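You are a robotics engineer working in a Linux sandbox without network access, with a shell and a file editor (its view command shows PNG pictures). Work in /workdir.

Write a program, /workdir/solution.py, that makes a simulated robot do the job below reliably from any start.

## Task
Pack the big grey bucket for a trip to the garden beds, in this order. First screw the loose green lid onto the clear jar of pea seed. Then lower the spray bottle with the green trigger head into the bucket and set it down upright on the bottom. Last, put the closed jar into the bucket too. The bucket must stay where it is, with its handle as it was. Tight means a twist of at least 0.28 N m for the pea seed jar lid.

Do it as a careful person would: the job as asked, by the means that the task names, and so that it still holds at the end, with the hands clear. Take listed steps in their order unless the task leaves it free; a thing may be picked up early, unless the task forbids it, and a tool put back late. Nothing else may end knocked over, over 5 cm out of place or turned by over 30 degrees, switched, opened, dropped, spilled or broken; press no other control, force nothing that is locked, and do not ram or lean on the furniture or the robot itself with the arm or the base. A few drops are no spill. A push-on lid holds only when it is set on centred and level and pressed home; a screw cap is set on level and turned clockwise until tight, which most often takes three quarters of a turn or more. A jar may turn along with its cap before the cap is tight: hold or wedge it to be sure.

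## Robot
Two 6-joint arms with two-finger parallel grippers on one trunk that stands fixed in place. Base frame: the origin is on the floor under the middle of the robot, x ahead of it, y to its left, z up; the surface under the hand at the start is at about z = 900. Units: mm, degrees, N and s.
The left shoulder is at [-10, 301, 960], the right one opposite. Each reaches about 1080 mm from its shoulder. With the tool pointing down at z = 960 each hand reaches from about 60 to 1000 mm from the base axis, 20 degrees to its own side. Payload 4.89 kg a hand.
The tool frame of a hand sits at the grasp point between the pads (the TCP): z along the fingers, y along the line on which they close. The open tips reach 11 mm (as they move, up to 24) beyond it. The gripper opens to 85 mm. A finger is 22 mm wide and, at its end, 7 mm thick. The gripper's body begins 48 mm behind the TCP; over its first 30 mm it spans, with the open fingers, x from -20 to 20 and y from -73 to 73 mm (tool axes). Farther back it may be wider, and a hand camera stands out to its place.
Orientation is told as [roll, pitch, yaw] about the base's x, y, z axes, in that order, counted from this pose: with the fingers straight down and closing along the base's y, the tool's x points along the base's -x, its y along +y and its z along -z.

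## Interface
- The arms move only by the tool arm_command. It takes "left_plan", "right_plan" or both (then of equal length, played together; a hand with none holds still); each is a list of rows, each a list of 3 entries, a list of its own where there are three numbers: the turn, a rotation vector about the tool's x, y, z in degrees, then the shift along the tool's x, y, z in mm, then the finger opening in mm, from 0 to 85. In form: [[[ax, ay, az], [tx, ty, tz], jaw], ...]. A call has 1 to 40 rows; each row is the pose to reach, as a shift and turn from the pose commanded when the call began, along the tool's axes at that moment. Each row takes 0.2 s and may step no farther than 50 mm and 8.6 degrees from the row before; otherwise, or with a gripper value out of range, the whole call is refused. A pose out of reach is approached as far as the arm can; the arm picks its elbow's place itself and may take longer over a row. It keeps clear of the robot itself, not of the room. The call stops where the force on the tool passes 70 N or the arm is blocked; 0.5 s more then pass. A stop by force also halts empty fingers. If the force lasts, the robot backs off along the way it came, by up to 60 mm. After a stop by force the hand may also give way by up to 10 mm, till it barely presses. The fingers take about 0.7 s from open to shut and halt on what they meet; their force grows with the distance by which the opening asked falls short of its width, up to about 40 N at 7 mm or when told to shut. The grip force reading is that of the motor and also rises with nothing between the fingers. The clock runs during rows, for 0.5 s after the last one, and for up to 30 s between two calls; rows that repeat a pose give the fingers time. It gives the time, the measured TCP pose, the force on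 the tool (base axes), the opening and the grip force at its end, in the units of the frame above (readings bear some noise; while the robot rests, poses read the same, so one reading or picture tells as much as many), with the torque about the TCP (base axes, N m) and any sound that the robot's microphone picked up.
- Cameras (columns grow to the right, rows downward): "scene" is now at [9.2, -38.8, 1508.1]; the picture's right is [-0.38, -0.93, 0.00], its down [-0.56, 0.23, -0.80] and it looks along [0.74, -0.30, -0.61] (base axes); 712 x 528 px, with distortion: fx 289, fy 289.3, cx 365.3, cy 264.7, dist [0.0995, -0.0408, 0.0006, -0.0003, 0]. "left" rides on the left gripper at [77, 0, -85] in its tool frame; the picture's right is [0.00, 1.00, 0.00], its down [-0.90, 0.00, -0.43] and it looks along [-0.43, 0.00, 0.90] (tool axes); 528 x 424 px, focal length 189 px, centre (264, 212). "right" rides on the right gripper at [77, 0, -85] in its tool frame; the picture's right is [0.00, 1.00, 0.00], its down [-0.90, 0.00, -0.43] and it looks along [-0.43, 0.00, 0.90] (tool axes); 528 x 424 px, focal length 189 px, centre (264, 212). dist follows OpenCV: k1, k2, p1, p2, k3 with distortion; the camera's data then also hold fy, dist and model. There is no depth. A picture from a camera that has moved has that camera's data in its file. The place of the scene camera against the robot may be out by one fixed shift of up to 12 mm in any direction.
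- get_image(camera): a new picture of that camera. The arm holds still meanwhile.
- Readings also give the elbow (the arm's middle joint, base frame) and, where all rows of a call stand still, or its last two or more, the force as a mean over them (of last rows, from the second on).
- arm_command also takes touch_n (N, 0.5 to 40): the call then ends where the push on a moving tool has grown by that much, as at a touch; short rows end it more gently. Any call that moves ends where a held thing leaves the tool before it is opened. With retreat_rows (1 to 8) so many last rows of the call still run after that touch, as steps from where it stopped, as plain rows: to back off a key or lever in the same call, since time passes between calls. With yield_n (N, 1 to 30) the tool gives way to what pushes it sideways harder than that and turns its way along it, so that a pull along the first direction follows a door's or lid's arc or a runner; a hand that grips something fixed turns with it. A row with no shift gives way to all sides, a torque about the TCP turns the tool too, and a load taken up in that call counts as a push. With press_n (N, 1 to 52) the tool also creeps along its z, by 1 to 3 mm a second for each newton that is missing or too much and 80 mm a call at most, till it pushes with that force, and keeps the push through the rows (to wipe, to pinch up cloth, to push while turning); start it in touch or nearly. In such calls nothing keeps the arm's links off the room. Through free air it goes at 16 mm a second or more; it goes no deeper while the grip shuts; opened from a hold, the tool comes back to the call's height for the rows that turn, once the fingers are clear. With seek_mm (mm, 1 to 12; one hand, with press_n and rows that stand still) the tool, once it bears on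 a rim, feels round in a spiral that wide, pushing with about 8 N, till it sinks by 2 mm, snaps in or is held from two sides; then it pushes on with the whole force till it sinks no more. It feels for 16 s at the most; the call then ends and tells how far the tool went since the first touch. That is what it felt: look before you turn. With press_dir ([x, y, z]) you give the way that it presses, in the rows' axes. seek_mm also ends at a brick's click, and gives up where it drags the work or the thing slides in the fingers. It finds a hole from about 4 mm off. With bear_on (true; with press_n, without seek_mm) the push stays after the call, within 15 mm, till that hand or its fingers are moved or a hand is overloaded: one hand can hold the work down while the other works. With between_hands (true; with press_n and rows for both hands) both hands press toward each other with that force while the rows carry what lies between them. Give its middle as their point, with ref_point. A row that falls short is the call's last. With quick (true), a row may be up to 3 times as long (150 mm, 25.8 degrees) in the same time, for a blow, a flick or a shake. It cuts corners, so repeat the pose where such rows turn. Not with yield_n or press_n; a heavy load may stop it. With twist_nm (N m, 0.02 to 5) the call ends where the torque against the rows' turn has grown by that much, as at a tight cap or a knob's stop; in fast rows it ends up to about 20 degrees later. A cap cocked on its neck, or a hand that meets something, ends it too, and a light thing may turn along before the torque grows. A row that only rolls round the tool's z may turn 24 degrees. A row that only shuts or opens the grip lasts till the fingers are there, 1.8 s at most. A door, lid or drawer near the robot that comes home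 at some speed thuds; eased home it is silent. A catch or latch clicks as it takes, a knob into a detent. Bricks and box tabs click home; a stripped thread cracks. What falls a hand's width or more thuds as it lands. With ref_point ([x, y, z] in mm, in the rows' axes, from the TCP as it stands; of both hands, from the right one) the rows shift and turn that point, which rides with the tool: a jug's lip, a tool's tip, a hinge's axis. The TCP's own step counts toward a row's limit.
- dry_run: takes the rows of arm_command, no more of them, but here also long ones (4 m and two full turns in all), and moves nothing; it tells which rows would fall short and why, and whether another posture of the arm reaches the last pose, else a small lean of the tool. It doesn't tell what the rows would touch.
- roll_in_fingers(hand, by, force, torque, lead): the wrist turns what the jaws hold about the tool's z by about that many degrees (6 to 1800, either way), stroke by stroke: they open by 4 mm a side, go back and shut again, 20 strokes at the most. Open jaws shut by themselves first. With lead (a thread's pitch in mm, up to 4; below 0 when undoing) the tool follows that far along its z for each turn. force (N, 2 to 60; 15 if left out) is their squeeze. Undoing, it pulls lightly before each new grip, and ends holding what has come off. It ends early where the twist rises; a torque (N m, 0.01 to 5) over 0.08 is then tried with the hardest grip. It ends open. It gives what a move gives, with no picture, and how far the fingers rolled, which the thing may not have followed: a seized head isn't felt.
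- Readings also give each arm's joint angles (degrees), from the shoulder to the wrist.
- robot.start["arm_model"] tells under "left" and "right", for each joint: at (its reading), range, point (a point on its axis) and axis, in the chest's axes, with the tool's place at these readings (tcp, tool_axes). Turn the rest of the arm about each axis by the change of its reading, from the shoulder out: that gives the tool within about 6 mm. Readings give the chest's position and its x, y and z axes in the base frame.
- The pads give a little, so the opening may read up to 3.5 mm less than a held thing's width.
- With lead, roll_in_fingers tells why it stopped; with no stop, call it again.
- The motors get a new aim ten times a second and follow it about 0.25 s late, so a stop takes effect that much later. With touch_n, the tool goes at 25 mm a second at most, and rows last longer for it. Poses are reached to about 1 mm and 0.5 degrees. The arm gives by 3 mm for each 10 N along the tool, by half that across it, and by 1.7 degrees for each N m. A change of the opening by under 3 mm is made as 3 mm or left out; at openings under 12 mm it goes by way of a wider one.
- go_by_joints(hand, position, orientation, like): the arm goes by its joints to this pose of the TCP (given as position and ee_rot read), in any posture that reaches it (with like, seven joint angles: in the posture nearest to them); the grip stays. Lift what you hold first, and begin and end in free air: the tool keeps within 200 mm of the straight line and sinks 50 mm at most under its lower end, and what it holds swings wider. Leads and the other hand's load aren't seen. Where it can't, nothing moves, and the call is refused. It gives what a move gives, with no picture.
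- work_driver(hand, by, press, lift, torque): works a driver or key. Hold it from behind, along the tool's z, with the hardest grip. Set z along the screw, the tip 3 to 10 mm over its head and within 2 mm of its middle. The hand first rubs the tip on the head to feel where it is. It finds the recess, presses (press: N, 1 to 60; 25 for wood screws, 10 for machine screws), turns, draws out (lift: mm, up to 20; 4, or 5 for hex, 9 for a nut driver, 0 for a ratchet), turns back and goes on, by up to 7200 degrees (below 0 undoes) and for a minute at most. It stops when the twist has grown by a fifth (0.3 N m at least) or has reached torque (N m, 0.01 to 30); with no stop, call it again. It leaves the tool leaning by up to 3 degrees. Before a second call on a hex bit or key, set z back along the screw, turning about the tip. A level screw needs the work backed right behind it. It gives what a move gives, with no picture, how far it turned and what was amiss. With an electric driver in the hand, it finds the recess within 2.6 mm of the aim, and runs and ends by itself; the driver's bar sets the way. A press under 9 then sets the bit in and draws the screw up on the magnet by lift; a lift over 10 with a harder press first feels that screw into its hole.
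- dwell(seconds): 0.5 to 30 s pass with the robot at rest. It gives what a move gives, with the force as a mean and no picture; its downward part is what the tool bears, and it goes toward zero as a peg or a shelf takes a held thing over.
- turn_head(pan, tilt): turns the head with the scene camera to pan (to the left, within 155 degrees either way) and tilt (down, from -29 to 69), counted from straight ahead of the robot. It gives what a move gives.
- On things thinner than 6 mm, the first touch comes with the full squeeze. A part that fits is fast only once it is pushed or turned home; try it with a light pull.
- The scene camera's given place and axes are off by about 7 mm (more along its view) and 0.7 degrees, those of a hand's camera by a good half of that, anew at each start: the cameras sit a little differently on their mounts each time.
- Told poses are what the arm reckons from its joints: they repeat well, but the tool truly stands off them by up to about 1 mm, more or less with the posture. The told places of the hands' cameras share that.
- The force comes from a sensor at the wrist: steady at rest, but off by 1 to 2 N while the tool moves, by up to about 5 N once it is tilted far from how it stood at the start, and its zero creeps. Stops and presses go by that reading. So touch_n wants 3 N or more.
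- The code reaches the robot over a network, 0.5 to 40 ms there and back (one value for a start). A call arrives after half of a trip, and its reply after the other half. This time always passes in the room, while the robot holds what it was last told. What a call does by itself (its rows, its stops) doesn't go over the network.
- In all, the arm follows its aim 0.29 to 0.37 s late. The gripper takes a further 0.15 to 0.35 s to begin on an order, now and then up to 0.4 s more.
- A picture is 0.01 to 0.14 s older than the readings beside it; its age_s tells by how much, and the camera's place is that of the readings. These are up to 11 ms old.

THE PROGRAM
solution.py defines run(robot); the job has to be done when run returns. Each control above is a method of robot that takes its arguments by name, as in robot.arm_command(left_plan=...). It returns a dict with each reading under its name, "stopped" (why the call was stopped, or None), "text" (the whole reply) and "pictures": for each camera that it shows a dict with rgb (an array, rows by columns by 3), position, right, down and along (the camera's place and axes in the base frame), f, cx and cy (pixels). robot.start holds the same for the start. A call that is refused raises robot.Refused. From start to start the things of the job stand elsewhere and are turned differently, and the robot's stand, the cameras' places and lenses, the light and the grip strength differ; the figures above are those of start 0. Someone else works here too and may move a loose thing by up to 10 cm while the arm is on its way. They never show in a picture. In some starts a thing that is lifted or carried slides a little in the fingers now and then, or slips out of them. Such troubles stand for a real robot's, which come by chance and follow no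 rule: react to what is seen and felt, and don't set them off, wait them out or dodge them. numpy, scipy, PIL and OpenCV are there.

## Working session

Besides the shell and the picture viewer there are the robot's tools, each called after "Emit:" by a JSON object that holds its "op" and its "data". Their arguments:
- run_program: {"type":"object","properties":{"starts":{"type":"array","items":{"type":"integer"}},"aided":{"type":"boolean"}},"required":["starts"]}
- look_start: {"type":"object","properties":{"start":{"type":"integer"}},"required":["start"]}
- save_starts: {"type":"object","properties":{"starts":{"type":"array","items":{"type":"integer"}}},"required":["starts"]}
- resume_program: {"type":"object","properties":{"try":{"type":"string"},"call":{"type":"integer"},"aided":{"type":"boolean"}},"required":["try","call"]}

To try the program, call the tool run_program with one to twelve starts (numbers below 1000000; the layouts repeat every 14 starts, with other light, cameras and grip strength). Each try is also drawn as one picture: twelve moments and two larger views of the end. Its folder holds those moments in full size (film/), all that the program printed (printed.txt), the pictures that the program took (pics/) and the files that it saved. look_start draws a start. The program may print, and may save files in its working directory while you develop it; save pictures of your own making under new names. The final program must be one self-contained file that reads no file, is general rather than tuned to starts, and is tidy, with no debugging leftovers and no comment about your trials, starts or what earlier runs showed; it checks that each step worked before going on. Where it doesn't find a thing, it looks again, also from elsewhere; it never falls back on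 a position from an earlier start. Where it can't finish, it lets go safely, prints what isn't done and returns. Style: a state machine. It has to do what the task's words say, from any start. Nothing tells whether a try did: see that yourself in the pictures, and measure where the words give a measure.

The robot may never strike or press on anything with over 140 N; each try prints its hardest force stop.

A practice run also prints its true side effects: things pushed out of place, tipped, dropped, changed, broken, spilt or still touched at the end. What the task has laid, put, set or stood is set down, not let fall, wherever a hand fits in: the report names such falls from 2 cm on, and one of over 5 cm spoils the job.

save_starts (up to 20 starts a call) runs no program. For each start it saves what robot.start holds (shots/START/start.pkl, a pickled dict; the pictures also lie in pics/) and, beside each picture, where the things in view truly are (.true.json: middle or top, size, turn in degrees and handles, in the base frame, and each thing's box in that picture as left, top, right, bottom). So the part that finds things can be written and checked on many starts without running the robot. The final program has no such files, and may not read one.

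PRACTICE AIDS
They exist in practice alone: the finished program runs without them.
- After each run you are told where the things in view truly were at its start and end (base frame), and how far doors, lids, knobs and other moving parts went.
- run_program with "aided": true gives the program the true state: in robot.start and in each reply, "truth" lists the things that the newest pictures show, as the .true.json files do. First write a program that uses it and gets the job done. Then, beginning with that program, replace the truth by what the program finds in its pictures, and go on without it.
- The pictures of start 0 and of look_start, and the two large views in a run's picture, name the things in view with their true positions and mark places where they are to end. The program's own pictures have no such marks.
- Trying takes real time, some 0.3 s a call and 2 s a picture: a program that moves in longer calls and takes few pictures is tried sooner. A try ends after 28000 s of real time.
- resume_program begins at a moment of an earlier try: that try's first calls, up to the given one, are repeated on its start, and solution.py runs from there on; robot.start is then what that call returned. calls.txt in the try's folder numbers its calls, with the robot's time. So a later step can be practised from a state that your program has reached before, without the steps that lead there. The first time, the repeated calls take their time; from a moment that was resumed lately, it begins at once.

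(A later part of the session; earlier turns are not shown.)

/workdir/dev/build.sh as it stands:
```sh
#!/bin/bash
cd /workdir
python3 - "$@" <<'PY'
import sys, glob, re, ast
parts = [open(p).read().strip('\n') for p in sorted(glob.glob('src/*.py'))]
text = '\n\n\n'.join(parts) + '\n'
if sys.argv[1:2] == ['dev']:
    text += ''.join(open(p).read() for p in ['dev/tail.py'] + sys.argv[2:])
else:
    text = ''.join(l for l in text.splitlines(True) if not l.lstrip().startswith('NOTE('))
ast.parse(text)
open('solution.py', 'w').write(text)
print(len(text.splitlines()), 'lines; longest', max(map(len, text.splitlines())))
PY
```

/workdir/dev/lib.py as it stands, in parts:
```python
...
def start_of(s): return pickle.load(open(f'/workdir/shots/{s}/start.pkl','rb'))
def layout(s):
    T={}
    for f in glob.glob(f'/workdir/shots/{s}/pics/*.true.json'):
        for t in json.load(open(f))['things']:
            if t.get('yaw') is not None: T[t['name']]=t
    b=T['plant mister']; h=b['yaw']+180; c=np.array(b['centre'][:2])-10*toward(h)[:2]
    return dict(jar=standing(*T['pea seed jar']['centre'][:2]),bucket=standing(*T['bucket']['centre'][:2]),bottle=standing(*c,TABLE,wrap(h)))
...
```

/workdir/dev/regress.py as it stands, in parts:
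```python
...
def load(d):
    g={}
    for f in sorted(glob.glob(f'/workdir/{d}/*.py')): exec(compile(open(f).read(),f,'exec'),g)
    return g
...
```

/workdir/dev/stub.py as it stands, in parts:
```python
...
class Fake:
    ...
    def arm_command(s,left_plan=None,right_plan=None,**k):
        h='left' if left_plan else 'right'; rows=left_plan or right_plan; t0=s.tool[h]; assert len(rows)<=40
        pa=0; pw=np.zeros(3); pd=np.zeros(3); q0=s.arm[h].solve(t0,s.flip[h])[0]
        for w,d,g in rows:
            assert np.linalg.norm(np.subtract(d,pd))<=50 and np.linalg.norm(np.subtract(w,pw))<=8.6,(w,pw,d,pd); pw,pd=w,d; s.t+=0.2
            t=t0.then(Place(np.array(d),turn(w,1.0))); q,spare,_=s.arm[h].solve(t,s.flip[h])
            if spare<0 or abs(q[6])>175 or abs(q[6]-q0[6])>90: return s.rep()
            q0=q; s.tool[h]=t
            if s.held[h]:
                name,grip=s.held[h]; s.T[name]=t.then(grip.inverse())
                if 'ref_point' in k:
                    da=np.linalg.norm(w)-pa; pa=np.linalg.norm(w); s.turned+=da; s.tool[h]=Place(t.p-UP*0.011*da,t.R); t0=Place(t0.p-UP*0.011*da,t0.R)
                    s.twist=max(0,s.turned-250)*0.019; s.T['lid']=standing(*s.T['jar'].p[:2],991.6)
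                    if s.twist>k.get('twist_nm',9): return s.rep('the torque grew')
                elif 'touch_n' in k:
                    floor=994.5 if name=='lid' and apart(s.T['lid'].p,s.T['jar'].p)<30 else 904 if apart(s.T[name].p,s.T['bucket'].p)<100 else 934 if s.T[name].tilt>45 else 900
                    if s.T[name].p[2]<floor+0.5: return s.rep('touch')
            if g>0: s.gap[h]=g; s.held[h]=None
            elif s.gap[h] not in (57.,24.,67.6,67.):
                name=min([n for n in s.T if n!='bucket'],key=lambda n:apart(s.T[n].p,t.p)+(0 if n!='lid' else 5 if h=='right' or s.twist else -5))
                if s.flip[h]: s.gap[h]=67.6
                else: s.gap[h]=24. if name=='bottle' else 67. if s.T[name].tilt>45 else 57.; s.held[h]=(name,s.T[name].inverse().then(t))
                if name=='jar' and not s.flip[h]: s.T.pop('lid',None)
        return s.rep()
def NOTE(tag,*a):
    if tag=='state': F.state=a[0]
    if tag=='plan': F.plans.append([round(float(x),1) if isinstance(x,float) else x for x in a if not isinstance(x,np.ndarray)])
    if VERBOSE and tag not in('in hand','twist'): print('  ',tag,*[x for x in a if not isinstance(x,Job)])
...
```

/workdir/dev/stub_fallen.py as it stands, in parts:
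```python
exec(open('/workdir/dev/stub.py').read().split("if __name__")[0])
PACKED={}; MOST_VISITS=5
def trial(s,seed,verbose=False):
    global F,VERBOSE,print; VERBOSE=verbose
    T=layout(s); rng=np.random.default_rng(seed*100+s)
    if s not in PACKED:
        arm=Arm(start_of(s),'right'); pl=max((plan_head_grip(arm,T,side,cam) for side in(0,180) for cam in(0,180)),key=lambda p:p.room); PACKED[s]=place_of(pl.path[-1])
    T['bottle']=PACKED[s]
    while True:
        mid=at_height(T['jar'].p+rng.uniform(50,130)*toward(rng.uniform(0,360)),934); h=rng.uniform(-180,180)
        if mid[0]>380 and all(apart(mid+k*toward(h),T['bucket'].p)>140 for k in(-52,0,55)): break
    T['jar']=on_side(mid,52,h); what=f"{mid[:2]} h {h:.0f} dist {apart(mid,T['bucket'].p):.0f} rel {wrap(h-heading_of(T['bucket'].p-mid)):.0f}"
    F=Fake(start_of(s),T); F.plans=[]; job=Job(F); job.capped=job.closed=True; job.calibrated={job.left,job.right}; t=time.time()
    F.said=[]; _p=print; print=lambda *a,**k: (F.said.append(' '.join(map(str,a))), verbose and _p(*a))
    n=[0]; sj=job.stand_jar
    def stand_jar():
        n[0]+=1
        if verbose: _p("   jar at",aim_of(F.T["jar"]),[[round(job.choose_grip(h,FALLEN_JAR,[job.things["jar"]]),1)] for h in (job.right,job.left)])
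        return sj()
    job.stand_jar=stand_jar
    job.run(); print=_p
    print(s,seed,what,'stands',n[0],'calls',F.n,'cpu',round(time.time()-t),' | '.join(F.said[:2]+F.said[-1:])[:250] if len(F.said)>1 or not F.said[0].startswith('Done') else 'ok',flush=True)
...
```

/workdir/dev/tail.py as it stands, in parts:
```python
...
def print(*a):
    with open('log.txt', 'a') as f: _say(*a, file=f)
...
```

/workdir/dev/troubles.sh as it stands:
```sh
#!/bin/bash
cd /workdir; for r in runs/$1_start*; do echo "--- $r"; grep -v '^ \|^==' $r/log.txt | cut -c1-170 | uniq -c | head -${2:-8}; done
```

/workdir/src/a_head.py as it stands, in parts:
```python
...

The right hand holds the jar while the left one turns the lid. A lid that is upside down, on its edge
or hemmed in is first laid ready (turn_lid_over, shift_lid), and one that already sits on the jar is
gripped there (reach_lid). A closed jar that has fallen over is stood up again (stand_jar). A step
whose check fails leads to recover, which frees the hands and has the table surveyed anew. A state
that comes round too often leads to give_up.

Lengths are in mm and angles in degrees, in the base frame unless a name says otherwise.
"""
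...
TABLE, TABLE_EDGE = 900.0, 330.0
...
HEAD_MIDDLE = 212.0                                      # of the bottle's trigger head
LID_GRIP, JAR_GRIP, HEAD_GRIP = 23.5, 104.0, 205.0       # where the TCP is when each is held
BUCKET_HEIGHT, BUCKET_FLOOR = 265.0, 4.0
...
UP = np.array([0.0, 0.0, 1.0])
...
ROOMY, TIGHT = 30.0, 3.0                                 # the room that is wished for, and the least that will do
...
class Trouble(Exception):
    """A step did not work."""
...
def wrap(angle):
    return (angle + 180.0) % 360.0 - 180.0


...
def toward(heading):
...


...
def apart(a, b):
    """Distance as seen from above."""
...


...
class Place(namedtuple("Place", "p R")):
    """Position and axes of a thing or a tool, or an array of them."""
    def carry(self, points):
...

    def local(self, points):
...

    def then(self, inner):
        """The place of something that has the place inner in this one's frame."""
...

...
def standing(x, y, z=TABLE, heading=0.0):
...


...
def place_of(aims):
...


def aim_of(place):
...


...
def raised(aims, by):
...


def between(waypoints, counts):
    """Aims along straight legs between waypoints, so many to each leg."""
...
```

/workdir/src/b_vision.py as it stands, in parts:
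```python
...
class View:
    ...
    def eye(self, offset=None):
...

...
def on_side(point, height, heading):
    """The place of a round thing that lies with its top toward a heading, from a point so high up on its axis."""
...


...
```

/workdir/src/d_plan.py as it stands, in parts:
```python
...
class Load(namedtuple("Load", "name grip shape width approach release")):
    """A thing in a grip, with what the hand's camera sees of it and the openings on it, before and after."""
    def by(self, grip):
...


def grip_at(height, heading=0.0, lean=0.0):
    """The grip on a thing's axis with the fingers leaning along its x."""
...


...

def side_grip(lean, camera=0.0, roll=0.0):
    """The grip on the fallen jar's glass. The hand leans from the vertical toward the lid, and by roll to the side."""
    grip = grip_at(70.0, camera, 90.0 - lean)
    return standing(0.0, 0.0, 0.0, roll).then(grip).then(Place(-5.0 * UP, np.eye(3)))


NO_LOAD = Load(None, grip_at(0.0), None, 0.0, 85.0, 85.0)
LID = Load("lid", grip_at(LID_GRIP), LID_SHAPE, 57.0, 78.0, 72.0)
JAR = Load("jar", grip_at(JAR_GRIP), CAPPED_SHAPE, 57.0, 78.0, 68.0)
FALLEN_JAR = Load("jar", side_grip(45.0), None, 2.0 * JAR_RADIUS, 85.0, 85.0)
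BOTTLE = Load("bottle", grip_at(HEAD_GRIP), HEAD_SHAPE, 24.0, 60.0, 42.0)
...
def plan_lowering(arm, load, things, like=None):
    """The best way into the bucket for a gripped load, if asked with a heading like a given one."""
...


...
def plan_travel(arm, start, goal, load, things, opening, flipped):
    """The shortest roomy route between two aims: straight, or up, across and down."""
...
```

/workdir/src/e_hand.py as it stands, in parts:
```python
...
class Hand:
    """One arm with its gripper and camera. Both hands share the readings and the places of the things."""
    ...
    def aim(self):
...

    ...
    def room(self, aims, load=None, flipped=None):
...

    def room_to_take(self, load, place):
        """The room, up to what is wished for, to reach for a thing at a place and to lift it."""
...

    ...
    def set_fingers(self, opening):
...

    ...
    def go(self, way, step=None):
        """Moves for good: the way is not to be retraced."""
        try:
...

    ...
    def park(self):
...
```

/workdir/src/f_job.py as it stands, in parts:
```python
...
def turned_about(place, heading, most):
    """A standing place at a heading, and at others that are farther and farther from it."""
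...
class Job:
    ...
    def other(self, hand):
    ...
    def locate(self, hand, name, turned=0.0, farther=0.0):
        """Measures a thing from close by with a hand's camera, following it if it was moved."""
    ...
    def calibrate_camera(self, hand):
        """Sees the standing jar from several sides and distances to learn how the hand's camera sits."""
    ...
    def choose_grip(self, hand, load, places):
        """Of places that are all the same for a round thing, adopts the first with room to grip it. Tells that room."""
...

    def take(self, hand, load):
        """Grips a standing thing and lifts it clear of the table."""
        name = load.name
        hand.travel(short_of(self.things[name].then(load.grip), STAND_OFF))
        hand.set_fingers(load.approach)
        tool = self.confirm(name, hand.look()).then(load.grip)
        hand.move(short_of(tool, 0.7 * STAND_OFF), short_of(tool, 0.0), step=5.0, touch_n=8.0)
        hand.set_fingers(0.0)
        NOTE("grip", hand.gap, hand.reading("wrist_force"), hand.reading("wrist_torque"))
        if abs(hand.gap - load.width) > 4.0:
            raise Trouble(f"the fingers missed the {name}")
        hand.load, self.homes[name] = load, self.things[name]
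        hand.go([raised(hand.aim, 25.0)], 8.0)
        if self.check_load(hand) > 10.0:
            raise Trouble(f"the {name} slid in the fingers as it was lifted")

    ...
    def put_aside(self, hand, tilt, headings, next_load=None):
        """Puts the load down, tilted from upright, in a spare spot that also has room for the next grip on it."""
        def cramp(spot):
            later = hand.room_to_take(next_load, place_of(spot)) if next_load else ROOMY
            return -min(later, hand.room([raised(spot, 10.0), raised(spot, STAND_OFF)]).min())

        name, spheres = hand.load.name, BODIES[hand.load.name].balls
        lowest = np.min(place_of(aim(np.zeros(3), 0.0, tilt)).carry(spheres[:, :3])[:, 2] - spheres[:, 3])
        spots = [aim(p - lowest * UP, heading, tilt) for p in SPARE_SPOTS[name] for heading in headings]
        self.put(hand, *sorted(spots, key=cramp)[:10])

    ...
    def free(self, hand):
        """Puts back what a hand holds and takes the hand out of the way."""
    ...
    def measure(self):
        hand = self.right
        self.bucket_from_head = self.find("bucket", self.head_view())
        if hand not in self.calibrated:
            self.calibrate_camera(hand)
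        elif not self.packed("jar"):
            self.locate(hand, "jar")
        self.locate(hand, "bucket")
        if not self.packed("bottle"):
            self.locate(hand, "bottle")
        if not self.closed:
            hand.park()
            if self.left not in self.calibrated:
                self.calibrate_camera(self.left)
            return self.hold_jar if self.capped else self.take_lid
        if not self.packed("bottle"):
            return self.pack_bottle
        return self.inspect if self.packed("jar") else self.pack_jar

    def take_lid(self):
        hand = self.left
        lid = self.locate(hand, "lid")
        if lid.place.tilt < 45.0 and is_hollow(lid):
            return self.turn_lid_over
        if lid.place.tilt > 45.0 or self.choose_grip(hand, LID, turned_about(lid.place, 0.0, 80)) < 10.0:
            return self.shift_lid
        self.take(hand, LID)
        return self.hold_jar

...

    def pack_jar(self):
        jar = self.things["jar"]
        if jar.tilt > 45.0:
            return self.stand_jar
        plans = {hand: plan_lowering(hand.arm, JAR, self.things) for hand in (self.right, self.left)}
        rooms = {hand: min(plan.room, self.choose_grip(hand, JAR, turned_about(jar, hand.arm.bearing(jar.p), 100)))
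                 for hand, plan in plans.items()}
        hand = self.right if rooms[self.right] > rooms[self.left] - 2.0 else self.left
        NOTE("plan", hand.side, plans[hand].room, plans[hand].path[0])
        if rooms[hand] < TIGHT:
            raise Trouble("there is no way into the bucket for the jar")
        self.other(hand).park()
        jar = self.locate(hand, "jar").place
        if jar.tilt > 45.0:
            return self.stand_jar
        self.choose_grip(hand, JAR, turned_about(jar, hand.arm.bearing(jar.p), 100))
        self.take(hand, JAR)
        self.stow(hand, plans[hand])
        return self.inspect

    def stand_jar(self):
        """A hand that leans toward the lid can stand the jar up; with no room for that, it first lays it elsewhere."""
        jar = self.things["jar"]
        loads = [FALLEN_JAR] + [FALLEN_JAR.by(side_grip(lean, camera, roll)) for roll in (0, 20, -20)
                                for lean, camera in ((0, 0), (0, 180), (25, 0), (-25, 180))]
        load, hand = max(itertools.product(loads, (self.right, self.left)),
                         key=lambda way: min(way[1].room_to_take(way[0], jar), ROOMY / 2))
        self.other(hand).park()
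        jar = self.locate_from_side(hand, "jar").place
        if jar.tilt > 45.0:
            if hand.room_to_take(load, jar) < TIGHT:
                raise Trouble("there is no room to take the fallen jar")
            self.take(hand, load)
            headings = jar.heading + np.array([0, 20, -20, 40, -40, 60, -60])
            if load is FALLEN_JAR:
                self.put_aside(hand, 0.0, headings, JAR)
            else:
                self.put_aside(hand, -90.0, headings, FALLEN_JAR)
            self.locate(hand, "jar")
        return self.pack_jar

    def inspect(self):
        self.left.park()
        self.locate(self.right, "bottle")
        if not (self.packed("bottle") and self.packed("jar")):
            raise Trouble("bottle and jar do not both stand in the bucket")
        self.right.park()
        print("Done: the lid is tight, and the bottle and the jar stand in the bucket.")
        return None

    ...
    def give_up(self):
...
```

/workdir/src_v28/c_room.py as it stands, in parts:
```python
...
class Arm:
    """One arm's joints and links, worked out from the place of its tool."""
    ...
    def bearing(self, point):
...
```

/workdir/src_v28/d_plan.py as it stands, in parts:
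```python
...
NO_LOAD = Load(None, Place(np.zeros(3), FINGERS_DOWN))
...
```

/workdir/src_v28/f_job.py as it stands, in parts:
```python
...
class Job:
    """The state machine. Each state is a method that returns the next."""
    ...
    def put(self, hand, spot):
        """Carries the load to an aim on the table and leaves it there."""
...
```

```bash
cd /workdir && cat > dev/fault_topple.py <<'EOF'

_rng = np.random.default_rng(); _done = set()
_stow = Job.stow
def stow(self, hand, plan):
    if hand.load.name != 'jar' or 'a' in _done:
        return _stow(self, hand, plan)
    _done.add('a'); here = hand.aim
    for k in range(200):
        ang = _rng.uniform(0, 360)
        mid = np.array([_rng.uniform(470, 600), here[1] + _rng.uniform(-80, 80), TABLE + 40])
        spot = aim(mid, here[5]); tilted = aim(mid + 50 * toward(ang), here[5], 52.0, ang)
        if hand.room(between(np.array([here, spot, tilted, raised(tilted, 100)]), (5, 5, 3))).min() > 5: break
    hand.go([here, spot, tilted]); print('INJECTED topple, lid toward', wrap(ang + 180))
    hand.set_fingers(85); hand.load = NO_LOAD
    hand.go([raised(hand.aim, 100)])
    raise Trouble('INJECTED')
Job.stow = stow
EOF
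dev/build.sh dev dev/fault_topple.py
```

```text
1608 lines; longest 298
```

Emit:
{"op": "run_program", "data": {"starts": [148,149,150,151,152,153,154,155], "aided": true}}

```text
start 148: the program ran to its end; ended at 375 s after 165 calls; force stops 0; side effects: none; picture: runs/030_start148/film.png
truly, at the start (base frame, mm): pea seed jar middle [388.0, -61.0, 951.0], turned 116.0 degrees; plant mister middle [659.0, -403.0, 1012.0], turned -132.0 degrees; bucket middle [841.0, -50.0, 1032.0], turned -90.0 degrees; bucket handle middle [708.0, -50.0, 1138.0], turned to 93.0 degrees (shut 93.0, open -93.0)
truly, at the end (base frame, mm): pea seed jar middle [816.0, -97.0, 955.0], turned -57.0 degrees; plant mister middle [844.0, -3.0, 1016.0], turned -144.0 degrees; bucket middle [841.0, -50.0, 1032.0], turned -90.0 degrees
truly, parts that move: bucket handle turns from 93 (shut) to -93 (open) degrees: 93 at the start, 93 to 93 on the way, 93 at the end; plant mister trigger turns from 0 (shut) to 20 (open) degrees: -0 at the start, -0 to -0 on the way, -0 at the end

start 149: the program ran to its end; ended at 397 s after 173 calls; force stops 0; side effects: none; picture: runs/030_start149/film.png
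truly, at the start (base frame, mm): pea seed jar middle [522.0, -118.0, 951.0], turned 119.0 degrees; plant mister middle [866.0, -534.0, 1012.0], turned 122.0 degrees; bucket middle [774.0, -88.0, 1032.0], turned 91.0 degrees
truly, at the end (base frame, mm): pea seed jar middle [743.0, -47.0, 955.0], turned -143.0 degrees; plant mister middle [776.0, -137.0, 1016.0], turned 147.0 degrees; bucket middle [774.0, -88.0, 1032.0], turned 91.0 degrees
truly, parts that move: plant mister trigger turns from 0 (shut) to 20 (open) degrees: -0 at the start, -0 to -0 on the way, -0 at the end; wand valve turns from 0 (shut) to 90 (open) degrees: -0 at the start, -0 to -0 on the way, -0 at the end; bucket handle turns from 93 (shut) to -93 (open) degrees: 93 at the start, 93 to 93 on the way, 93 at the end

start 150: the program ran to its end; ended at 386 s after 168 calls; force stops 0; side effects: none; picture: runs/030_start150/film.png
truly, at the start (base frame, mm): pea seed jar middle [452.0, -11.0, 951.0], turned 100.0 degrees; plant mister middle [514.0, -344.0, 1012.0], turned -146.0 degrees; bucket middle [739.0, 56.0, 1032.0], turned -83.0 degrees; bucket handle middle [607.0, 40.0, 1138.0], turned to 93.0 degrees (shut 93.0, open -93.0); plant mister trigger middle [540.0, -327.0, 1078.0], turned to -0.0 degrees (shut 0.0, open 20.0)
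truly, at the end (base frame, mm): pea seed jar middle [690.0, 33.0, 955.0], turned -102.0 degrees; plant mister middle [785.0, 45.0, 1016.0], turned -138.0 degrees; bucket middle [739.0, 56.0, 1032.0], turned -83.0 degrees
truly, parts that move: bucket handle turns from 93 (shut) to -93 (open) degrees: 93 at the start, 93 to 93 on the way, 93 at the end; plant mister trigger turns from 0 (shut) to 20 (open) degrees: -0 at the start, -0 to -0 on the way, -0 at the end

start 151: the program ran to its end; ended at 499 s after 255 calls; force stops 0; side effects: bucket was pushed out of place; picture: runs/030_start151/film.png
truly, at the start (base frame, mm): pea seed jar middle [434.0, -73.0, 951.0], turned 4.0 degrees; plant mister middle [771.0, -430.0, 1012.0], turned -101.0 degrees; bucket middle [679.0, -87.0, 1032.0], turned 63.0 degrees
truly, at the end (base frame, mm): pea seed jar middle [601.0, -41.0, 954.0], turned 4.0 degrees; plant mister middle [776.0, -97.0, 1016.0], turned -154.0 degrees; bucket middle [742.0, -74.0, 1032.0], turned 48.0 degrees
truly, parts that move: bucket handle turns from 93 (shut) to -93 (open) degrees: 93 at the start, 93 to 93 on the way, 93 at the end; plant mister trigger turns from 0 (shut) to 20 (open) degrees: -0 at the start, -0 to -0 on the way, -0 at the end

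start 152: the program ran to its end; ended at 466 s after 238 calls; force stops 0; side effects: none; picture: runs/030_start152/film.png
truly, at the start (base frame, mm): pea seed jar middle [551.0, -90.0, 951.0], turned -134.0 degrees; plant mister middle [621.0, -497.0, 1012.0], turned -1.0 degrees; bucket middle [808.0, -42.0, 1032.0], turned 22.0 degrees; plant mister trigger middle [590.0, -496.0, 1078.0], turned to -0.0 degrees (shut 0.0, open 20.0)
truly, at the end (base frame, mm): pea seed jar middle [617.0, -122.0, 951.0], turned -135.0 degrees; plant mister middle [807.0, 2.0, 1016.0], turned -142.0 degrees; bucket middle [808.0, -42.0, 1032.0], turned 22.0 degrees
truly, parts that move: plant mister trigger turns from 0 (shut) to 20 (open) degrees: -0 at the start, -0 to -0 on the way, -0 at the end; bucket handle turns from 93 (shut) to -93 (open) degrees: 93 at the start, 93 to 93 on the way, 93 at the end

start 153: the program ran to its end; ended at 499 s after 257 calls; force stops 0; side effects: none; picture: runs/030_start153/film.png
truly, at the start (base frame, mm): pea seed jar middle [484.0, 15.0, 951.0], turned 112.0 degrees; plant mister middle [604.0, -396.0, 1012.0], turned -129.0 degrees; bucket middle [778.0, 45.0, 1032.0], turned 173.0 degrees; plant mister trigger middle [624.0, -372.0, 1078.0], turned to -0.0 degrees (shut 0.0, open 20.0)
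truly, at the end (base frame, mm): pea seed jar middle [610.0, -42.0, 951.0], turned 109.0 degrees; plant mister middle [773.0, 92.0, 1016.0], turned -138.0 degrees; bucket middle [778.0, 45.0, 1032.0], turned 173.0 degrees
truly, parts that move: plant mister trigger turns from 0 (shut) to 20 (open) degrees: -0 at the start, -0 to -0 on the way, -0 at the end; bucket handle turns from 93 (shut) to -93 (open) degrees: 93 at the start, 93 to 93 on the way, 93 at the end

start 154: the program ran to its end; ended at 490 s after 221 calls; force stops 0; side effects: none; picture: runs/030_start154/film.png
truly, at the start (base frame, mm): pea seed jar middle [421.0, -9.0, 951.0], turned -154.0 degrees; plant mister middle [838.0, -470.0, 1012.0], turned -44.0 degrees; bucket middle [801.0, -117.0, 1032.0], turned -8.0 degrees
truly, at the end (base frame, mm): pea seed jar middle [839.0, -152.0, 958.0], turned 144.0 degrees; plant mister middle [772.0, -77.0, 1016.0], turned -10.0 degrees; bucket middle [801.0, -117.0, 1032.0], turned -8.0 degrees
truly, parts that move: bucket handle turns from 93 (shut) to -93 (open) degrees: 93 at the start, 93 to 93 on the way, 93 at the end; plant mister trigger turns from 0 (shut) to 20 (open) degrees: -0 at the start, -0 to -0 on the way, -0 at the end

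start 155: the program ran to its end; ended at 476 s after 208 calls; force stops 0; side effects: none; picture: runs/030_start155/film.png
truly, at the start (base frame, mm): pea seed jar middle [413.0, -43.0, 951.0], turned -114.0 degrees; plant mister middle [567.0, -329.0, 1012.0], turned 77.0 degrees; bucket middle [834.0, 75.0, 1032.0], turned -1.0 degrees; plant mister trigger middle [560.0, -360.0, 1078.0], turned to -0.0 degrees (shut 0.0, open 20.0)
truly, at the end (base frame, mm): pea seed jar middle [794.0, 108.0, 955.0], turned 75.0 degrees; plant mister middle [846.0, 26.0, 1016.0], turned 161.0 degrees; bucket middle [834.0, 75.0, 1032.0], turned -1.0 degrees
truly, parts that move: plant mister trigger turns from 0 (shut) to 20 (open) degrees: -0 at the start, -0 to -0 on the way, -0 at the end; bucket handle turns from 93 (shut) to -93 (open) degrees: 93 at the start, 93 to 93 on the way, 93 at the end
```

```bash
cd /workdir && dev/troubles.sh 030 7; for s in 154 155 152; do echo "-- $s"; awk '/INJECTED/{f=1} f' runs/030_start$s/log.txt | grep -v "bucket \[" | cut -c1-210 | head -42; done
```

```text
--- runs/030_start148
      1 INJECTED topple, lid toward 150.5447367553935
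      1 pack_jar: INJECTED
      1 Done: the lid is tight, and the bottle and the jar stand in the bucket.
--- runs/030_start149
      1 INJECTED topple, lid toward -76.77941496087556
      1 pack_jar: INJECTED
      1 Done: the lid is tight, and the bottle and the jar stand in the bucket.
--- runs/030_start150
      1 INJECTED topple, lid toward -79.60151570825019
      1 pack_jar: INJECTED
      1 Done: the lid is tight, and the bottle and the jar stand in the bucket.
--- runs/030_start151
      1 INJECTED topple, lid toward 133.043747753341
      1 pack_jar: INJECTED
     10 pack_jar: there is no way into the bucket for the jar
      1 Not done: packing the jar, the last check
--- runs/030_start152
      1 INJECTED topple, lid toward -148.2200444327292
      1 pack_jar: INJECTED
     10 pack_jar: there is no way into the bucket for the jar
      1 Not done: packing the jar, the last check
--- runs/030_start153
      1 pack_bottle: the bottle slid in the fingers as it was lifted
      1 INJECTED topple, lid toward 179.6992096137401
      1 pack_jar: INJECTED
      9 pack_jar: there is no way into the bucket for the jar
      1 Not done: packing the jar, the last check
--- runs/030_start154
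      1 seat_lid: the left arm was stopped: stopped in row 7 (left hand): the held thing left the tool; the commanded pose is now the measured one
      1 pack_jar: the right arm was stopped: stopped in row 5 (right hand): the held thing left the tool; the commanded pose is now the measured one
      1 INJECTED topple, lid toward -97.69525786630476
      1 pack_jar: INJECTED
      1 Done: the lid is tight, and the bottle and the jar stand in the bucket.
--- runs/030_start155
      1 seat_lid: the left arm was stopped: stopped in row 9 (left hand): the held thing left the tool; the commanded pose is now the measured one
      1 INJECTED topple, lid toward -159.79770723156832
      1 pack_jar: INJECTED
      1 Done: the lid is tight, and the bottle and the jar stand in the bucket.
-- 154
INJECTED topple, lid toward -97.69525786630476
pack_jar: INJECTED
== recover #177 t=386.9
== survey #181 t=396.8
   [51] jar [521.   41.3   0. ] sup 0.93 err [ 6.  13.3  0. ]
== measure #183 t=397.8
   [53] jar [515.2  28.7   0. ] sup 0.87 err [0.2 0.7 0. ]
== pack_jar #190 t=408.7
   plan right 14.98 [ 845.2 -152.3 1208.9   11.2  -27.6  -18.9]
   [55] jar [514.9  28.7 -40.7] sup 0.83 err [-0.1  0.7  0. ]
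   [56] jar [514.6  28.4  44.6] sup 0.91 err [-0.4  0.4  0. ]
   grip 57.20 [-0.1 -0.6  0. ] [ 0.1 -0.   0. ]
   [57] in hand jar gap 57.2 F 29.7 [-0.2 -0.2 -2.3] believed [514.7  27.8 925.   -0.4   0.1  44.7] seen [513.6  27.2 925.9  -0.4   0.1  44.7] sup 0.78 true [ 515.   28.  925. -152.    0.]
   [58] in hand jar gap 57.6 F 30.3 [ 0.2 -0.2 -1.7] believed [ 377.4 -108.3 1269.6   -0.4    0.1   44.7] seen [ 377.3 -108.7 1263.2   -0.4    0.1   44.7] sup 0.72 true [ 381. -109. 1260. -153.    3.]
   replan 14.55 [ 851.9 -151.6 1206.7    9.9  -24.3  -18.3]
   [59] in hand jar gap 57.6 F 30.1 [-1.6 -1.3 -1. ] believed [ 851.6 -150.6 1208.1    9.9  -24.4  -18.4] seen [ 851.  -150.  1208.9    9.9  -24.4  -18.4] sup 0.71 true [ 832. -162. 1187.  141.   25.]
   [61] in hand jar gap 57.6 F 30.1 [ 0.  -0.1 -1.7] believed [ 838.7 -146.4  934.1    0.2   -0.1  -18.3] seen [ 838.6 -146.7  934.3    0.2   -0.1  -18.3] sup 0.62 true [ 840. -150.  931.  144.    3.]
   #210 arm_command ['stopped in row 17 (right hand): the force on the tool changed by as much as was asked; the commanded']
   touch stopped in row 17 (right hand): the force on the tool change [ 838.5 -148.   907.2   -0.4    0.   -18.3] [-0.4 -0.5  0.6]
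   [62] jar [ 841.9 -147.7  -18.3] sup 0.89 err [2.9 4.3 0. ]
== inspect #215 t=470.2
   [63] bottle [782.7 -78.2 169.5] sup 0.95 err [ 0.9  0.5 -0.5]
Done: the lid is tight, and the bottle and the jar stand in the bucket.
-- 155
INJECTED topple, lid toward -159.79770723156832
pack_jar: INJECTED
== recover #161 t=357.3
== survey #165 t=367.5
   [45] jar [583.4  54.2   0. ] sup 0.98 err [4.4 6.2 0. ]
== measure #167 t=368.6
   [47] jar [579.   48.4   0. ] sup 0.86 err [-0.   0.4  0. ]
== pack_jar #173 t=378.9
   plan left 14.79 [ 782.   109.6 1202.    -7.5  -16.6  150.8]
   [49] jar [577.9  49.8 -35.6] sup 0.81 err [-1.1  1.8  0. ]
   [50] jar [578.9  49.2 -35.6] sup 0.91 err [-0.1  1.2  0. ]
   grip 56.80 [ 0.  -1.   0.5] [0.1 0.  0.1]
   [51] in hand jar gap 56.8 F 23.5 [ 0.5 -0.6 -1.1] believed [578.7  49.5 924.4  -0.1  -0.1 -35.5] seen [577.5  51.6 927.5  -0.1  -0.1 -35.5] sup 0.71 true [ 579.   49.  925. -111.    1.]
   [52] in hand jar gap 56.8 F 23.9 [ 0.3 -0.4 -1.2] believed [ 500.1  107.6 1269.8    0.     0.   -35.5] seen [ 499.3  107.5 1270.     0.     0.   -35.5] sup 0.68 true [ 502.  105. 1267. -111.    1.]
   [53] in hand jar gap 56.8 F 23.6 [-0.1 -0.6 -1.6] believed [ 674.   156.5 1270.4   -7.5  -16.6  150.8] seen [ 674.2  158.1 1268.6   -7.5  -16.6  150.8] sup 0.70 true [ 657.  165. 1255.   75.   18.]
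   [54] in hand jar gap 56.8 F 24.2 [-0.5 -0.5 -1.6] believed [ 781.9  110.  1202.2   -7.5  -16.6  150.8] seen [ 781.6  109.9 1202.5   -7.5  -16.6  150.8] sup 0.64 true [ 765.  117. 1188.   74.   18.]
   [56] in hand jar gap 56.8 F 23.3 [ 0.5 -1.  -0.8] believed [797.2 107.  934.4   0.    0.1 150.5] seen [797.4 107.  934.6   0.    0.1 150.5] sup 0.66 true [795. 108. 933.  75.   1.]
   #196 arm_command ['stopped in row 18 (left hand): the force on the tool changed by as much as was asked; the commanded ']
   touch stopped in row 18 (left hand): the force on the tool changed [796.8 107.3 905.9   0.    0.1 151. ] [ 0.5 -0.4  0.4]
   [57] jar [793.7 109.9 151. ] sup 0.90 err [-0.3  1.9  0. ]
== inspect #201 t=448.0
   [58] bottle [835.9  28.5 -17.9] sup 0.75 err [-0.6 -0.7  1.1]
Done: the lid is tight, and the bottle and the jar stand in the bucket.
-- 152
INJECTED topple, lid toward -148.2200444327292
pack_jar: INJECTED
== recover #120 t=280.7
== survey #124 t=290.7
   [35] jar [ 629.6 -117.1    0. ] sup 1.00 err [12.6  4.9  0. ]
== measure #126 t=291.7
   [37] jar [ 616.9 -122.8    0. ] sup 0.81 err [-0.1 -0.8  0. ]
== pack_jar #132 t=300.1
   plan right 11.92 [ 774.6 -100.4 1204.2    9.9  -19.7  226.9]
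pack_jar: there is no way into the bucket for the jar
== recover #132 t=300.1
== survey #135 t=307.8
   [39] jar [ 629.8 -116.9    0. ] sup 1.00 err [12.8  5.1  0. ]
== measure #137 t=308.9
   [41] jar [ 616.9 -122.5    0. ] sup 0.81 err [-0.1 -0.5  0. ]
== pack_jar #143 t=317.3
   plan right 11.71 [ 776.2 -102.3 1202.3    8.5  -16.8  226.7]
pack_jar: there is no way into the bucket for the jar
== recover #143 t=317.3
== survey #146 t=324.9
   [43] jar [ 629.7 -117.     0. ] sup 1.00 err [12.7  5.   0. ]
== measure #148 t=325.9
   [45] jar [ 617.2 -122.5    0. ] sup 0.82 err [ 0.2 -0.5  0. ]
== pack_jar #154 t=334.4
   plan right 12.14 [ 772.3  -98.7 1200.5    7.2  -14.2  226.4]
pack_jar: there is no way into the bucket for the jar
== recover #154 t=334.4
== survey #157 t=342.0
   [47] jar [ 629.7 -117.2    0. ] sup 0.98 err [12.7  4.8  0. ]
== measure #159 t=343.0
   [49] jar [ 616.5 -123.1    0. ] sup 0.83 err [-0.5 -1.1  0. ]
== pack_jar #165 t=351.4
   plan right 11.36 [ 768.9  -98.3 1202.8    8.8  -17.5  226.1]
pack_jar: there is no way into the bucket for the jar
== recover #165 t=351.4
== survey #168 t=359.0
   [51] jar [ 629.7 -117.1    0. ] sup 1.00 err [12.7  4.9  0. ]
== measure #170 t=360.1
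   [53] jar [ 617.  -122.5    0. ] sup 0.79 err [-0.  -0.5  0. ]
== pack_jar #176 t=368.5
   plan right 12.06 [ 776.2  -98.3 1201.6    8.   -15.8  226.4]
pack_jar: there is no way into the bucket for the jar
```

```bash
cd /workdir && python3 - <<'EOF'
def sub(path, old, new, n=1):
    s = open(path).read()
    assert s.count(old) == n, (path, old, s.count(old))
    open(path, 'w').write(s.replace(old, new))
def between(path, a, b, new):
    s = open(path).read(); i = s.index(a); j = s.index(b, i)
    open(path, 'w').write(s[:i] + new + s[j:])
A,D,F='src/a_head.py','src/d_plan.py','src/f_job.py'
between(A, 'The right hand holds the jar while', 'Lengths are in mm', '''The right hand holds the jar while the left one turns the lid. A lid that is upside down, on its edge
or hemmed in is first laid ready (turn_lid_over, shift_lid), and one that already sits on the jar is
gripped there (reach_lid). A jar that has fallen over or is hemmed in is stood ready (shift_jar).
A step whose check fails leads to recover, which frees the hands and has the table surveyed anew.
A state that comes round too often leads to give_up.

''')
between(D, 'def side_grip(', 'NO_LOAD = ', '''def glass_grip(lean, camera, heading):
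    """The grip on the jar's glass, with the fingers leaning from its axis toward a heading in its frame."""
    return standing(0.0, 0.0, 0.0, heading).then(grip_at(GLASS_GRIP, camera, lean)).then(Place(-5.0 * UP, np.eye(3)))


''')
sub(D, 'FALLEN_JAR = Load("jar", side_grip(45.0), None,', 'GLASS = Load("jar", glass_grip(45.0, 0.0, 0.0), None,')
sub(A, '''LID_GRIP, JAR_GRIP, HEAD_GRIP = 23.5, 104.0, 205.0       # where the TCP is when each is held''',
       '''LID_GRIP, JAR_GRIP, GLASS_GRIP, HEAD_GRIP = 23.5, 104.0, 70.0, 205.0   # where the TCP is when each is held''')
between(F, '    def pack_jar(self):', '    def inspect(self):', '''    def pack_jar(self):
        plans = {hand: plan_lowering(hand.arm, JAR, self.things) for hand in (self.right, self.left)}
        hand = self.right if plans[self.right].room > plans[self.left].room - 2.0 else self.left
        NOTE("plan", hand.side, plans[hand].room, plans[hand].path[0])
        if plans[hand].room < TIGHT:
            raise Trouble("there is no room for the jar beside the bottle")
        self.other(hand).park()
        self.locate(hand, "jar")
        if not self.face_jar(hand):
            return self.shift_jar
        self.take(hand, JAR)
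        self.stow(hand, plans[hand])
        return self.inspect

''')
sub(F, '''    def take_lid(self):''', '''    def shift_jar(self):
        """Leaning fingers stand the jar in a spare spot. A fallen jar that leaves no room for that is laid there."""
        jar = self.things["jar"]
        fallen = jar.tilt > 45.0
        if fallen:
            grips = [(45, 0, 0)] + [(lean, camera, heading) for heading in (0, 20, -20)
                                    for lean, camera in ((90, 0), (90, 180), (65, 0), (115, 180))]
        else:
            grips = [(45, 180, heading) for heading in range(0, 360, 20)]
        ways = [(hand, GLASS.by(glass_grip(*grip)), grip[0]) for grip in grips for hand in (self.right, self.left)]
        hand, load, lean = max(ways, key=lambda way: min(way[0].room_to_take(way[1], jar), ROOMY / 2))
        self.other(hand).park()
        jar = (self.locate_from_side if fallen else self.locate)(hand, "jar").place
        if (jar.tilt > 45.0) != fallen or hand.room_to_take(load, jar) < TIGHT:
            raise Trouble("the jar cannot be taken as it is")
        self.take(hand, load)
        tilt, next_load = (0.0, JAR) if lean == 45 else (-90.0, GLASS)
        self.put_aside(hand, tilt, jar.heading + np.array([0, 20, -20, 40, -40, 60, -60]), next_load)
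        self.free(hand)
        return self.measure

    def take_lid(self):''')
sub(F, '''            self.locate(hand, "bottle")
        if not self.closed:
            hand.park()
            if self.left not in self.calibrated:
                self.calibrate_camera(self.left)
''', '''            self.locate(hand, "bottle")
        if not self.closed:
            hand.park()
            if self.left not in self.calibrated:
                self.calibrate_camera(self.left)
            if not self.face_jar(self.left):
                return self.shift_jar
''')
sub(F, '''    def take(self, hand, load):''', '''    def face_jar(self, hand):
        """Chooses how a hand is to come down on the jar, and tells whether it can."""
        jar = self.things["jar"]
        return jar.tilt < 45.0 and self.choose_grip(hand, JAR, turned_about(jar, hand.arm.bearing(jar.p), 100)) > 12.0

    def take(self, hand, load):''')
sub(F, '''        """Puts the load down, tilted from upright, in a spare spot that also has room for the next grip on it."""
        def cramp(spot):
            later = hand.room_to_take(next_load, place_of(spot)) if next_load else ROOMY
''', '''        """Puts the load down, tilted from upright, in a spare spot that also has room for the next grip on it."""
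        def cramp(spot):
            later = hand.room_to_take(next_load, place_of(spot)) if next_load else ROOMY
''')
s=open('dev/stub_fallen.py').read().replace('stand_jar','shift_jar').replace('FALLEN_JAR','GLASS')
s=s.replace("    T['jar']=on_side(mid,52,h);","    T['jar']=on_side(mid,52,h) if seed%3 else standing(*(T['bucket'].p+rng.uniform(150,210)*toward(rng.uniform(130,240)))[:2]); mid=T['jar'].carry(52*UP);")
open('dev/stub_fallen.py','w').write(s)
sub('dev/stub.py', "67. if s.T[name].tilt>45 else 57.", "67. if name=='jar' and s.T[name].local(t.p)[2]<85 else 57.")
EOF
cat > /tmp/dbg.py <<'EOF'
exec(open('/workdir/dev/lib.py').read())
for s in range(14):
    st=start_of(s); T=layout(s); out=[]
    for side in('right','left'):
        h=Hand.__new__(Hand); h.arm=Arm(st,side); h.things=T; h.flipped=False; h.opening=85; h.side=side; h.readings={side+'_finger_gap':85}
        out.append(round(max(h.room_to_take(JAR,p) for p in turned_about(T['jar'],h.arm.bearing(T['jar'].p),100)),1))
    print(s,T['jar'].p[:2],round(apart(T['jar'].p,T['bucket'].p)),*out)
EOF
python3 /tmp/dbg.py
(OMP_NUM_THREADS=1 timeout 550 python3 dev/stub_fallen.py 0 9 > /tmp/o0 2>&1 & OMP_NUM_THREADS=1 timeout 550 python3 dev/stub_fallen.py 1 9 > /tmp/o1 2>&1; wait); cat /tmp/o0 /tmp/o1 | grep -v ' ok$'; cat /tmp/o0 /tmp/o1 | grep ' ok$' | grep -o 'stands [0-9]*' | sort | uniq -c
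```

```text
0 [421.  -9.] 395 30.0 30.0
1 [413. -43.] 437 30.0 30.0
2 [637.  13.] 295 30.0 30.0
3 [ 530. -154.] 250 30.0 30.0
4 [400. -33.] 388 30.0 30.0
5 [557. 127.] 250 30.0 30.0
6 [488.  49.] 277 30.0 30.0
7 [540. -66.] 242 30.0 30.0
8 [388. -61.] 453 30.0 30.0
9 [ 522. -118.] 254 30.0 30.0
10 [452. -11.] 295 30.0 30.0
11 [434. -73.] 245 30.0 30.0
12 [551. -90.] 261 30.0 30.0
13 [484.  15.] 296 30.0 30.0
0 0 [ 684.4 -213. ] h -165 dist 151 rel 155 stands 5 calls 79 cpu 15 shift_jar: the jar cannot be taken as it is | shift_jar: the jar cannot be taken as it is | Not done: packing the jar, the last check
2 0 [ 700.5 -233.9] h 113 dist 156 rel 97 stands 5 calls 79 cpu 12 shift_jar: the jar cannot be taken as it is | shift_jar: the jar cannot be taken as it is | Not done: packing the jar, the last check
10 0 [581.   38.3] h 118 dist 159 rel 112 stands 5 calls 79 cpu 13 shift_jar: the jar cannot be taken as it is | shift_jar: the jar cannot be taken as it is | Not done: packing the jar, the last check
12 0 [650.5  -9.9] h -112 dist 161 rel -100 stands 5 calls 79 cpu 12 shift_jar: the jar cannot be taken as it is | shift_jar: the jar cannot be taken as it is | Not done: packing the jar, the last check
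12 3 [659.4 -70.1] h 22 dist 151 rel 12 stands 5 calls 79 cpu 15 shift_jar: the jar cannot be taken as it is | shift_jar: the jar cannot be taken as it is | Not done: packing the jar, the last check
10 6 [610.4 139.9] h -174 dist 154 rel -141 stands 5 calls 69 cpu 14 shift_jar: the jar cannot be taken as it is | shift_jar: the jar cannot be taken as it is | Not done: packing the jar, the last check
12 6 [646.  -63.7] h 52 dist 163 rel 44 stands 5 calls 79 cpu 16 shift_jar: the jar cannot be taken as it is | shift_jar: the jar cannot be taken as it is | Not done: packing the jar, the last check
7 0 [625.6 -24.2] h 99 dist 164 rel 116 stands 5 calls 69 cpu 15 shift_jar: the jar cannot be taken as it is | shift_jar: the jar cannot be taken as it is | Not done: packing the jar, the last check
11 0 [553.8   3.1] h 154 dist 154 rel -170 stands 5 calls 69 cpu 19 shift_jar: the jar cannot be taken as it is | shift_jar: the jar cannot be taken as it is | Not done: packing the jar, the last check
5 1 [657.9 121.6] h -145 dist 167 rel -99 stands 5 calls 89 cpu 17 shift_jar: the jar cannot be taken as it is | shift_jar: the jar cannot be taken as it is | Not done: packing the jar, the last check
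7 6 [640.7 -19.5] h 176 dist 151 rel -164 stands 5 calls 69 cpu 18 shift_jar: the jar cannot be taken as it is | shift_jar: the jar cannot be taken as it is | Not done: packing the jar, the last check
11 6 [526. -89.] h -64 dist 153 rel -65 stands 5 calls 79 cpu 15 shift_jar: the jar cannot be taken as it is | shift_jar: the jar cannot be taken as it is | Not done: packing the jar, the last check
     84 stands 1
     30 stands 2
```

```bash
cd /workdir && cat > dev/fault_topple.py <<'EOF'

_rng = np.random.default_rng(); _done = set()
def _misplace(self, hand, make):
    self.other(hand).park(); jar = self.locate(hand, 'jar').place
    for k in range(400):
        load = GLASS.by(glass_grip(45, 180, 0)); spot = make()
        here = standing(*jar.p, spot[5] + _rng.uniform(-50, 50))
        if min(hand.room_to_take(load, here), hand.room_to_take(load, place_of(spot))) > 12:
            if plan_travel(hand.arm, raised(aim_of(here), 25), raised(spot, 60), load, self.things, 70, False).room > 8: break
    else: print('no injection'); return
    self.things['jar'] = here; self.take(hand, load); self.put(hand, spot); print('INJECTED', spot, apart(spot, self.things['bucket'].p))
    raise Trouble('INJECTED')
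_pack_jar = Job.pack_jar
def pack_jar(self):
    if 'a' not in _done:
        _done.add('a'); p = self.things['jar'].p
        def make():
            h = _rng.uniform(-180, 180); mid = np.array([_rng.uniform(430, 600), p[1] + _rng.uniform(-100, 100), 934.0])
            return aim(mid - 52 * toward(h), h, -90.0)
        _misplace(self, self.right, make)
    return _pack_jar(self)
Job.pack_jar = pack_jar
_take_lid = Job.take_lid
def take_lid(self):
    if 'b' not in _done and _rng.uniform() < 0.4:
        def make():
            a = _rng.uniform(150, 220); return aim(self.things['bucket'].p + _rng.uniform(180, 200) * toward(a), a + 180 + _rng.uniform(-30, 30))
        _done.add('b'); _misplace(self, self.right, make)
    _done.add('b')
    return _take_lid(self)
Job.take_lid = take_lid
EOF
dev/build.sh dev dev/fault_topple.py
```

```text
1622 lines; longest 298
```

Emit:
{"op": "run_program", "data": {"starts": [156,157,158,159,160,161,162,163], "aided": true}}

```text
start 156: the program ran to its end; ended at 878 s after 408 calls; force stops 0; side effects: none; picture: runs/031_start156/film.png
truly, at the start (base frame, mm): pea seed jar middle [637.0, 13.0, 951.0], turned -99.0 degrees; plant mister middle [617.0, -273.0, 1012.0], turned 100.0 degrees; bucket middle [850.0, -191.0, 1032.0], turned -90.0 degrees; plant mister trigger middle [622.0, -304.0, 1078.0], turned to -0.0 degrees (shut 0.0, open 20.0); bucket handle middle [717.0, -191.0, 1138.0], turned to 93.0 degrees (shut 93.0, open -93.0)
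truly, at the end (base frame, mm): pea seed jar middle [497.0, -31.0, 951.0], turned -147.0 degrees; plant mister middle [869.0, -240.0, 1016.0], turned 165.0 degrees; bucket middle [850.0, -191.0, 1032.0], turned -90.0 degrees
truly, parts that move: plant mister trigger turns from 0 (shut) to 20 (open) degrees: -0 at the start, -0 to -0 on the way, -0 at the end; bucket handle turns from 93 (shut) to -93 (open) degrees: 93 at the start, 93 to 93 on the way, 93 at the end

start 157: the program ran to its end; ended at 599 s after 274 calls; force stops 0; side effects: none; picture: runs/031_start157/film.png
truly, at the start (base frame, mm): pea seed jar middle [530.0, -154.0, 951.0], turned -130.0 degrees; plant mister middle [684.0, -319.0, 1012.0], turned -76.0 degrees; bucket middle [768.0, -79.0, 1032.0], turned 14.0 degrees; plant mister trigger middle [676.0, -289.0, 1078.0], turned to -0.0 degrees (shut 0.0, open 20.0)
truly, at the end (base frame, mm): pea seed jar middle [746.0, -127.0, 955.0], turned 70.0 degrees; plant mister middle [764.0, -29.0, 1016.0], turned -136.0 degrees; bucket middle [768.0, -79.0, 1032.0], turned 14.0 degrees
truly, parts that move: plant mister trigger turns from 0 (shut) to 20 (open) degrees: -0 at the start, -0 to -0 on the way, -0 at the end; bucket handle turns from 93 (shut) to -93 (open) degrees: 93 at the start, 93 to 93 on the way, 93 at the end

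start 158: the program ran to its end; ended at 612 s after 279 calls; force stops 0; side effects: none; picture: runs/031_start158/film.png
truly, at the start (base frame, mm): pea seed jar middle [400.0, -33.0, 951.0], turned -38.0 degrees; plant mister middle [760.0, -568.0, 1012.0], turned -74.0 degrees; bucket middle [779.0, -114.0, 1032.0], turned 166.0 degrees
truly, at the end (base frame, mm): pea seed jar middle [749.0, -157.0, 955.0], turned 82.0 degrees; plant mister middle [788.0, -67.0, 1016.0], turned -150.0 degrees; bucket middle [779.0, -114.0, 1032.0], turned 166.0 degrees
truly, parts that move: plant mister trigger turns from 0 (shut) to 20 (open) degrees: -0 at the start, -0 to -0 on the way, -0 at the end; bucket handle turns from 93 (shut) to -93 (open) degrees: 93 at the start, 93 to 93 on the way, 93 at the end; wand valve turns from 0 (shut) to 90 (open) degrees: -0 at the start, -0 to -0 on the way, -0 at the end

start 159: the program ran to its end; ended at 518 s after 223 calls; force stops 0; side effects: none; picture: runs/031_start159/film.png
truly, at the start (base frame, mm): pea seed jar middle [557.0, 127.0, 951.0], turned -76.0 degrees; plant mister middle [517.0, -338.0, 1012.0], turned -111.0 degrees; bucket middle [774.0, 2.0, 1032.0], turned 0.0 degrees; plant mister trigger middle [528.0, -308.0, 1078.0], turned to -0.0 degrees (shut 0.0, open 20.0)
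truly, at the end (base frame, mm): pea seed jar middle [757.0, -47.0, 955.0], turned 146.0 degrees; plant mister middle [770.0, 49.0, 1016.0], turned -138.0 degrees; bucket middle [774.0, 2.0, 1032.0], turned 0.0 degrees
truly, parts that move: plant mister trigger turns from 0 (shut) to 20 (open) degrees: -0 at the start, -0 to -0 on the way, -0 at the end; bucket handle turns from 93 (shut) to -93 (open) degrees: 93 at the start, 93 to 93 on the way, 93 at the end

start 160: the program ran to its end; ended at 857 s after 416 calls; force stops 0; side effects: none; picture: runs/031_start160/film.png
truly, at the start (base frame, mm): pea seed jar middle [488.0, 49.0, 951.0], turned 6.0 degrees; plant mister middle [502.0, -278.0, 1012.0], turned 50.0 degrees; bucket middle [763.0, 18.0, 1032.0], turned 38.0 degrees; plant mister trigger middle [482.0, -302.0, 1078.0], turned to -0.0 degrees (shut 0.0, open 20.0)
truly, at the end (base frame, mm): pea seed jar middle [499.0, -38.0, 933.0], turned 48.0 degrees; plant mister middle [784.0, -29.0, 1016.0], turned 165.0 degrees; bucket middle [763.0, 18.0, 1032.0], turned 38.0 degrees
truly, parts that move: plant mister trigger turns from 0 (shut) to 20 (open) degrees: -0 at the start, -0 to -0 on the way, -0 at the end; bucket handle turns from 93 (shut) to -93 (open) degrees: 93 at the start, 93 to 93 on the way, 93 at the end

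start 161: the program ran to its end; ended at 783 s after 381 calls; force stops 0; side effects: none; picture: runs/031_start161/film.png
truly, at the start (base frame, mm): pea seed jar middle [540.0, -66.0, 951.0], turned 50.0 degrees; plant mister middle [737.0, -463.0, 1012.0], turned -23.0 degrees; bucket middle [782.0, -72.0, 1032.0], turned -94.0 degrees; bucket handle middle [650.0, -62.0, 1138.0], turned to 93.0 degrees (shut 93.0, open -93.0)
truly, at the end (base frame, mm): pea seed jar middle [497.0, -71.0, 933.0], turned -172.0 degrees; plant mister middle [787.0, -24.0, 1016.0], turned -147.0 degrees; bucket middle [782.0, -72.0, 1032.0], turned -94.0 degrees
truly, parts that move: bucket handle turns from 93 (shut) to -93 (open) degrees: 93 at the start, 93 to 93 on the way, 93 at the end; plant mister trigger turns from 0 (shut) to 20 (open) degrees: -0 at the start, -0 to -0 on the way, -0 at the end

start 162: the program ran to its end; ended at 731 s after 347 calls; force stops 0; side effects: none; picture: runs/031_start162/film.png
truly, at the start (base frame, mm): pea seed jar middle [388.0, -61.0, 951.0], turned 116.0 degrees; plant mister middle [659.0, -403.0, 1012.0], turned -132.0 degrees; bucket middle [841.0, -50.0, 1032.0], turned -90.0 degrees
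truly, at the end (base frame, mm): pea seed jar middle [463.0, -132.0, 934.0], turned 148.0 degrees; plant mister middle [888.0, -68.0, 1016.0], turned -147.0 degrees; bucket middle [841.0, -50.0, 1032.0], turned -90.0 degrees
truly, parts that move: plant mister trigger turns from 0 (shut) to 20 (open) degrees: -0 at the start, -0 to -0 on the way, -0 at the end; bucket handle turns from 93 (shut) to -93 (open) degrees: 93 at the start, 93 to 93 on the way, 93 at the end

start 163: the program ran to its end; ended at 713 s after 366 calls; force stops 0; side effects: none; picture: runs/031_start163/film.png
truly, at the start (base frame, mm): pea seed jar middle [522.0, -118.0, 951.0], turned 119.0 degrees; plant mister middle [866.0, -534.0, 1012.0], turned 122.0 degrees; bucket middle [774.0, -88.0, 1032.0], turned 91.0 degrees
truly, at the end (base frame, mm): pea seed jar middle [513.0, -192.0, 934.0], turned 179.0 degrees; plant mister middle [778.0, -141.0, 1016.0], turned 146.0 degrees; bucket middle [774.0, -88.0, 1032.0], turned 91.0 degrees
truly, parts that move: plant mister trigger turns from 0 (shut) to 20 (open) degrees: -0 at the start, -0 to -0 on the way, -0 at the end; wand valve turns from 0 (shut) to 90 (open) degrees: -0 at the start, -0 to -0 on the way, -0 at the end; bucket handle turns from 93 (shut) to -93 (open) degrees: 93 at the start, 93 to 93 on the way, 93 at the end
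```

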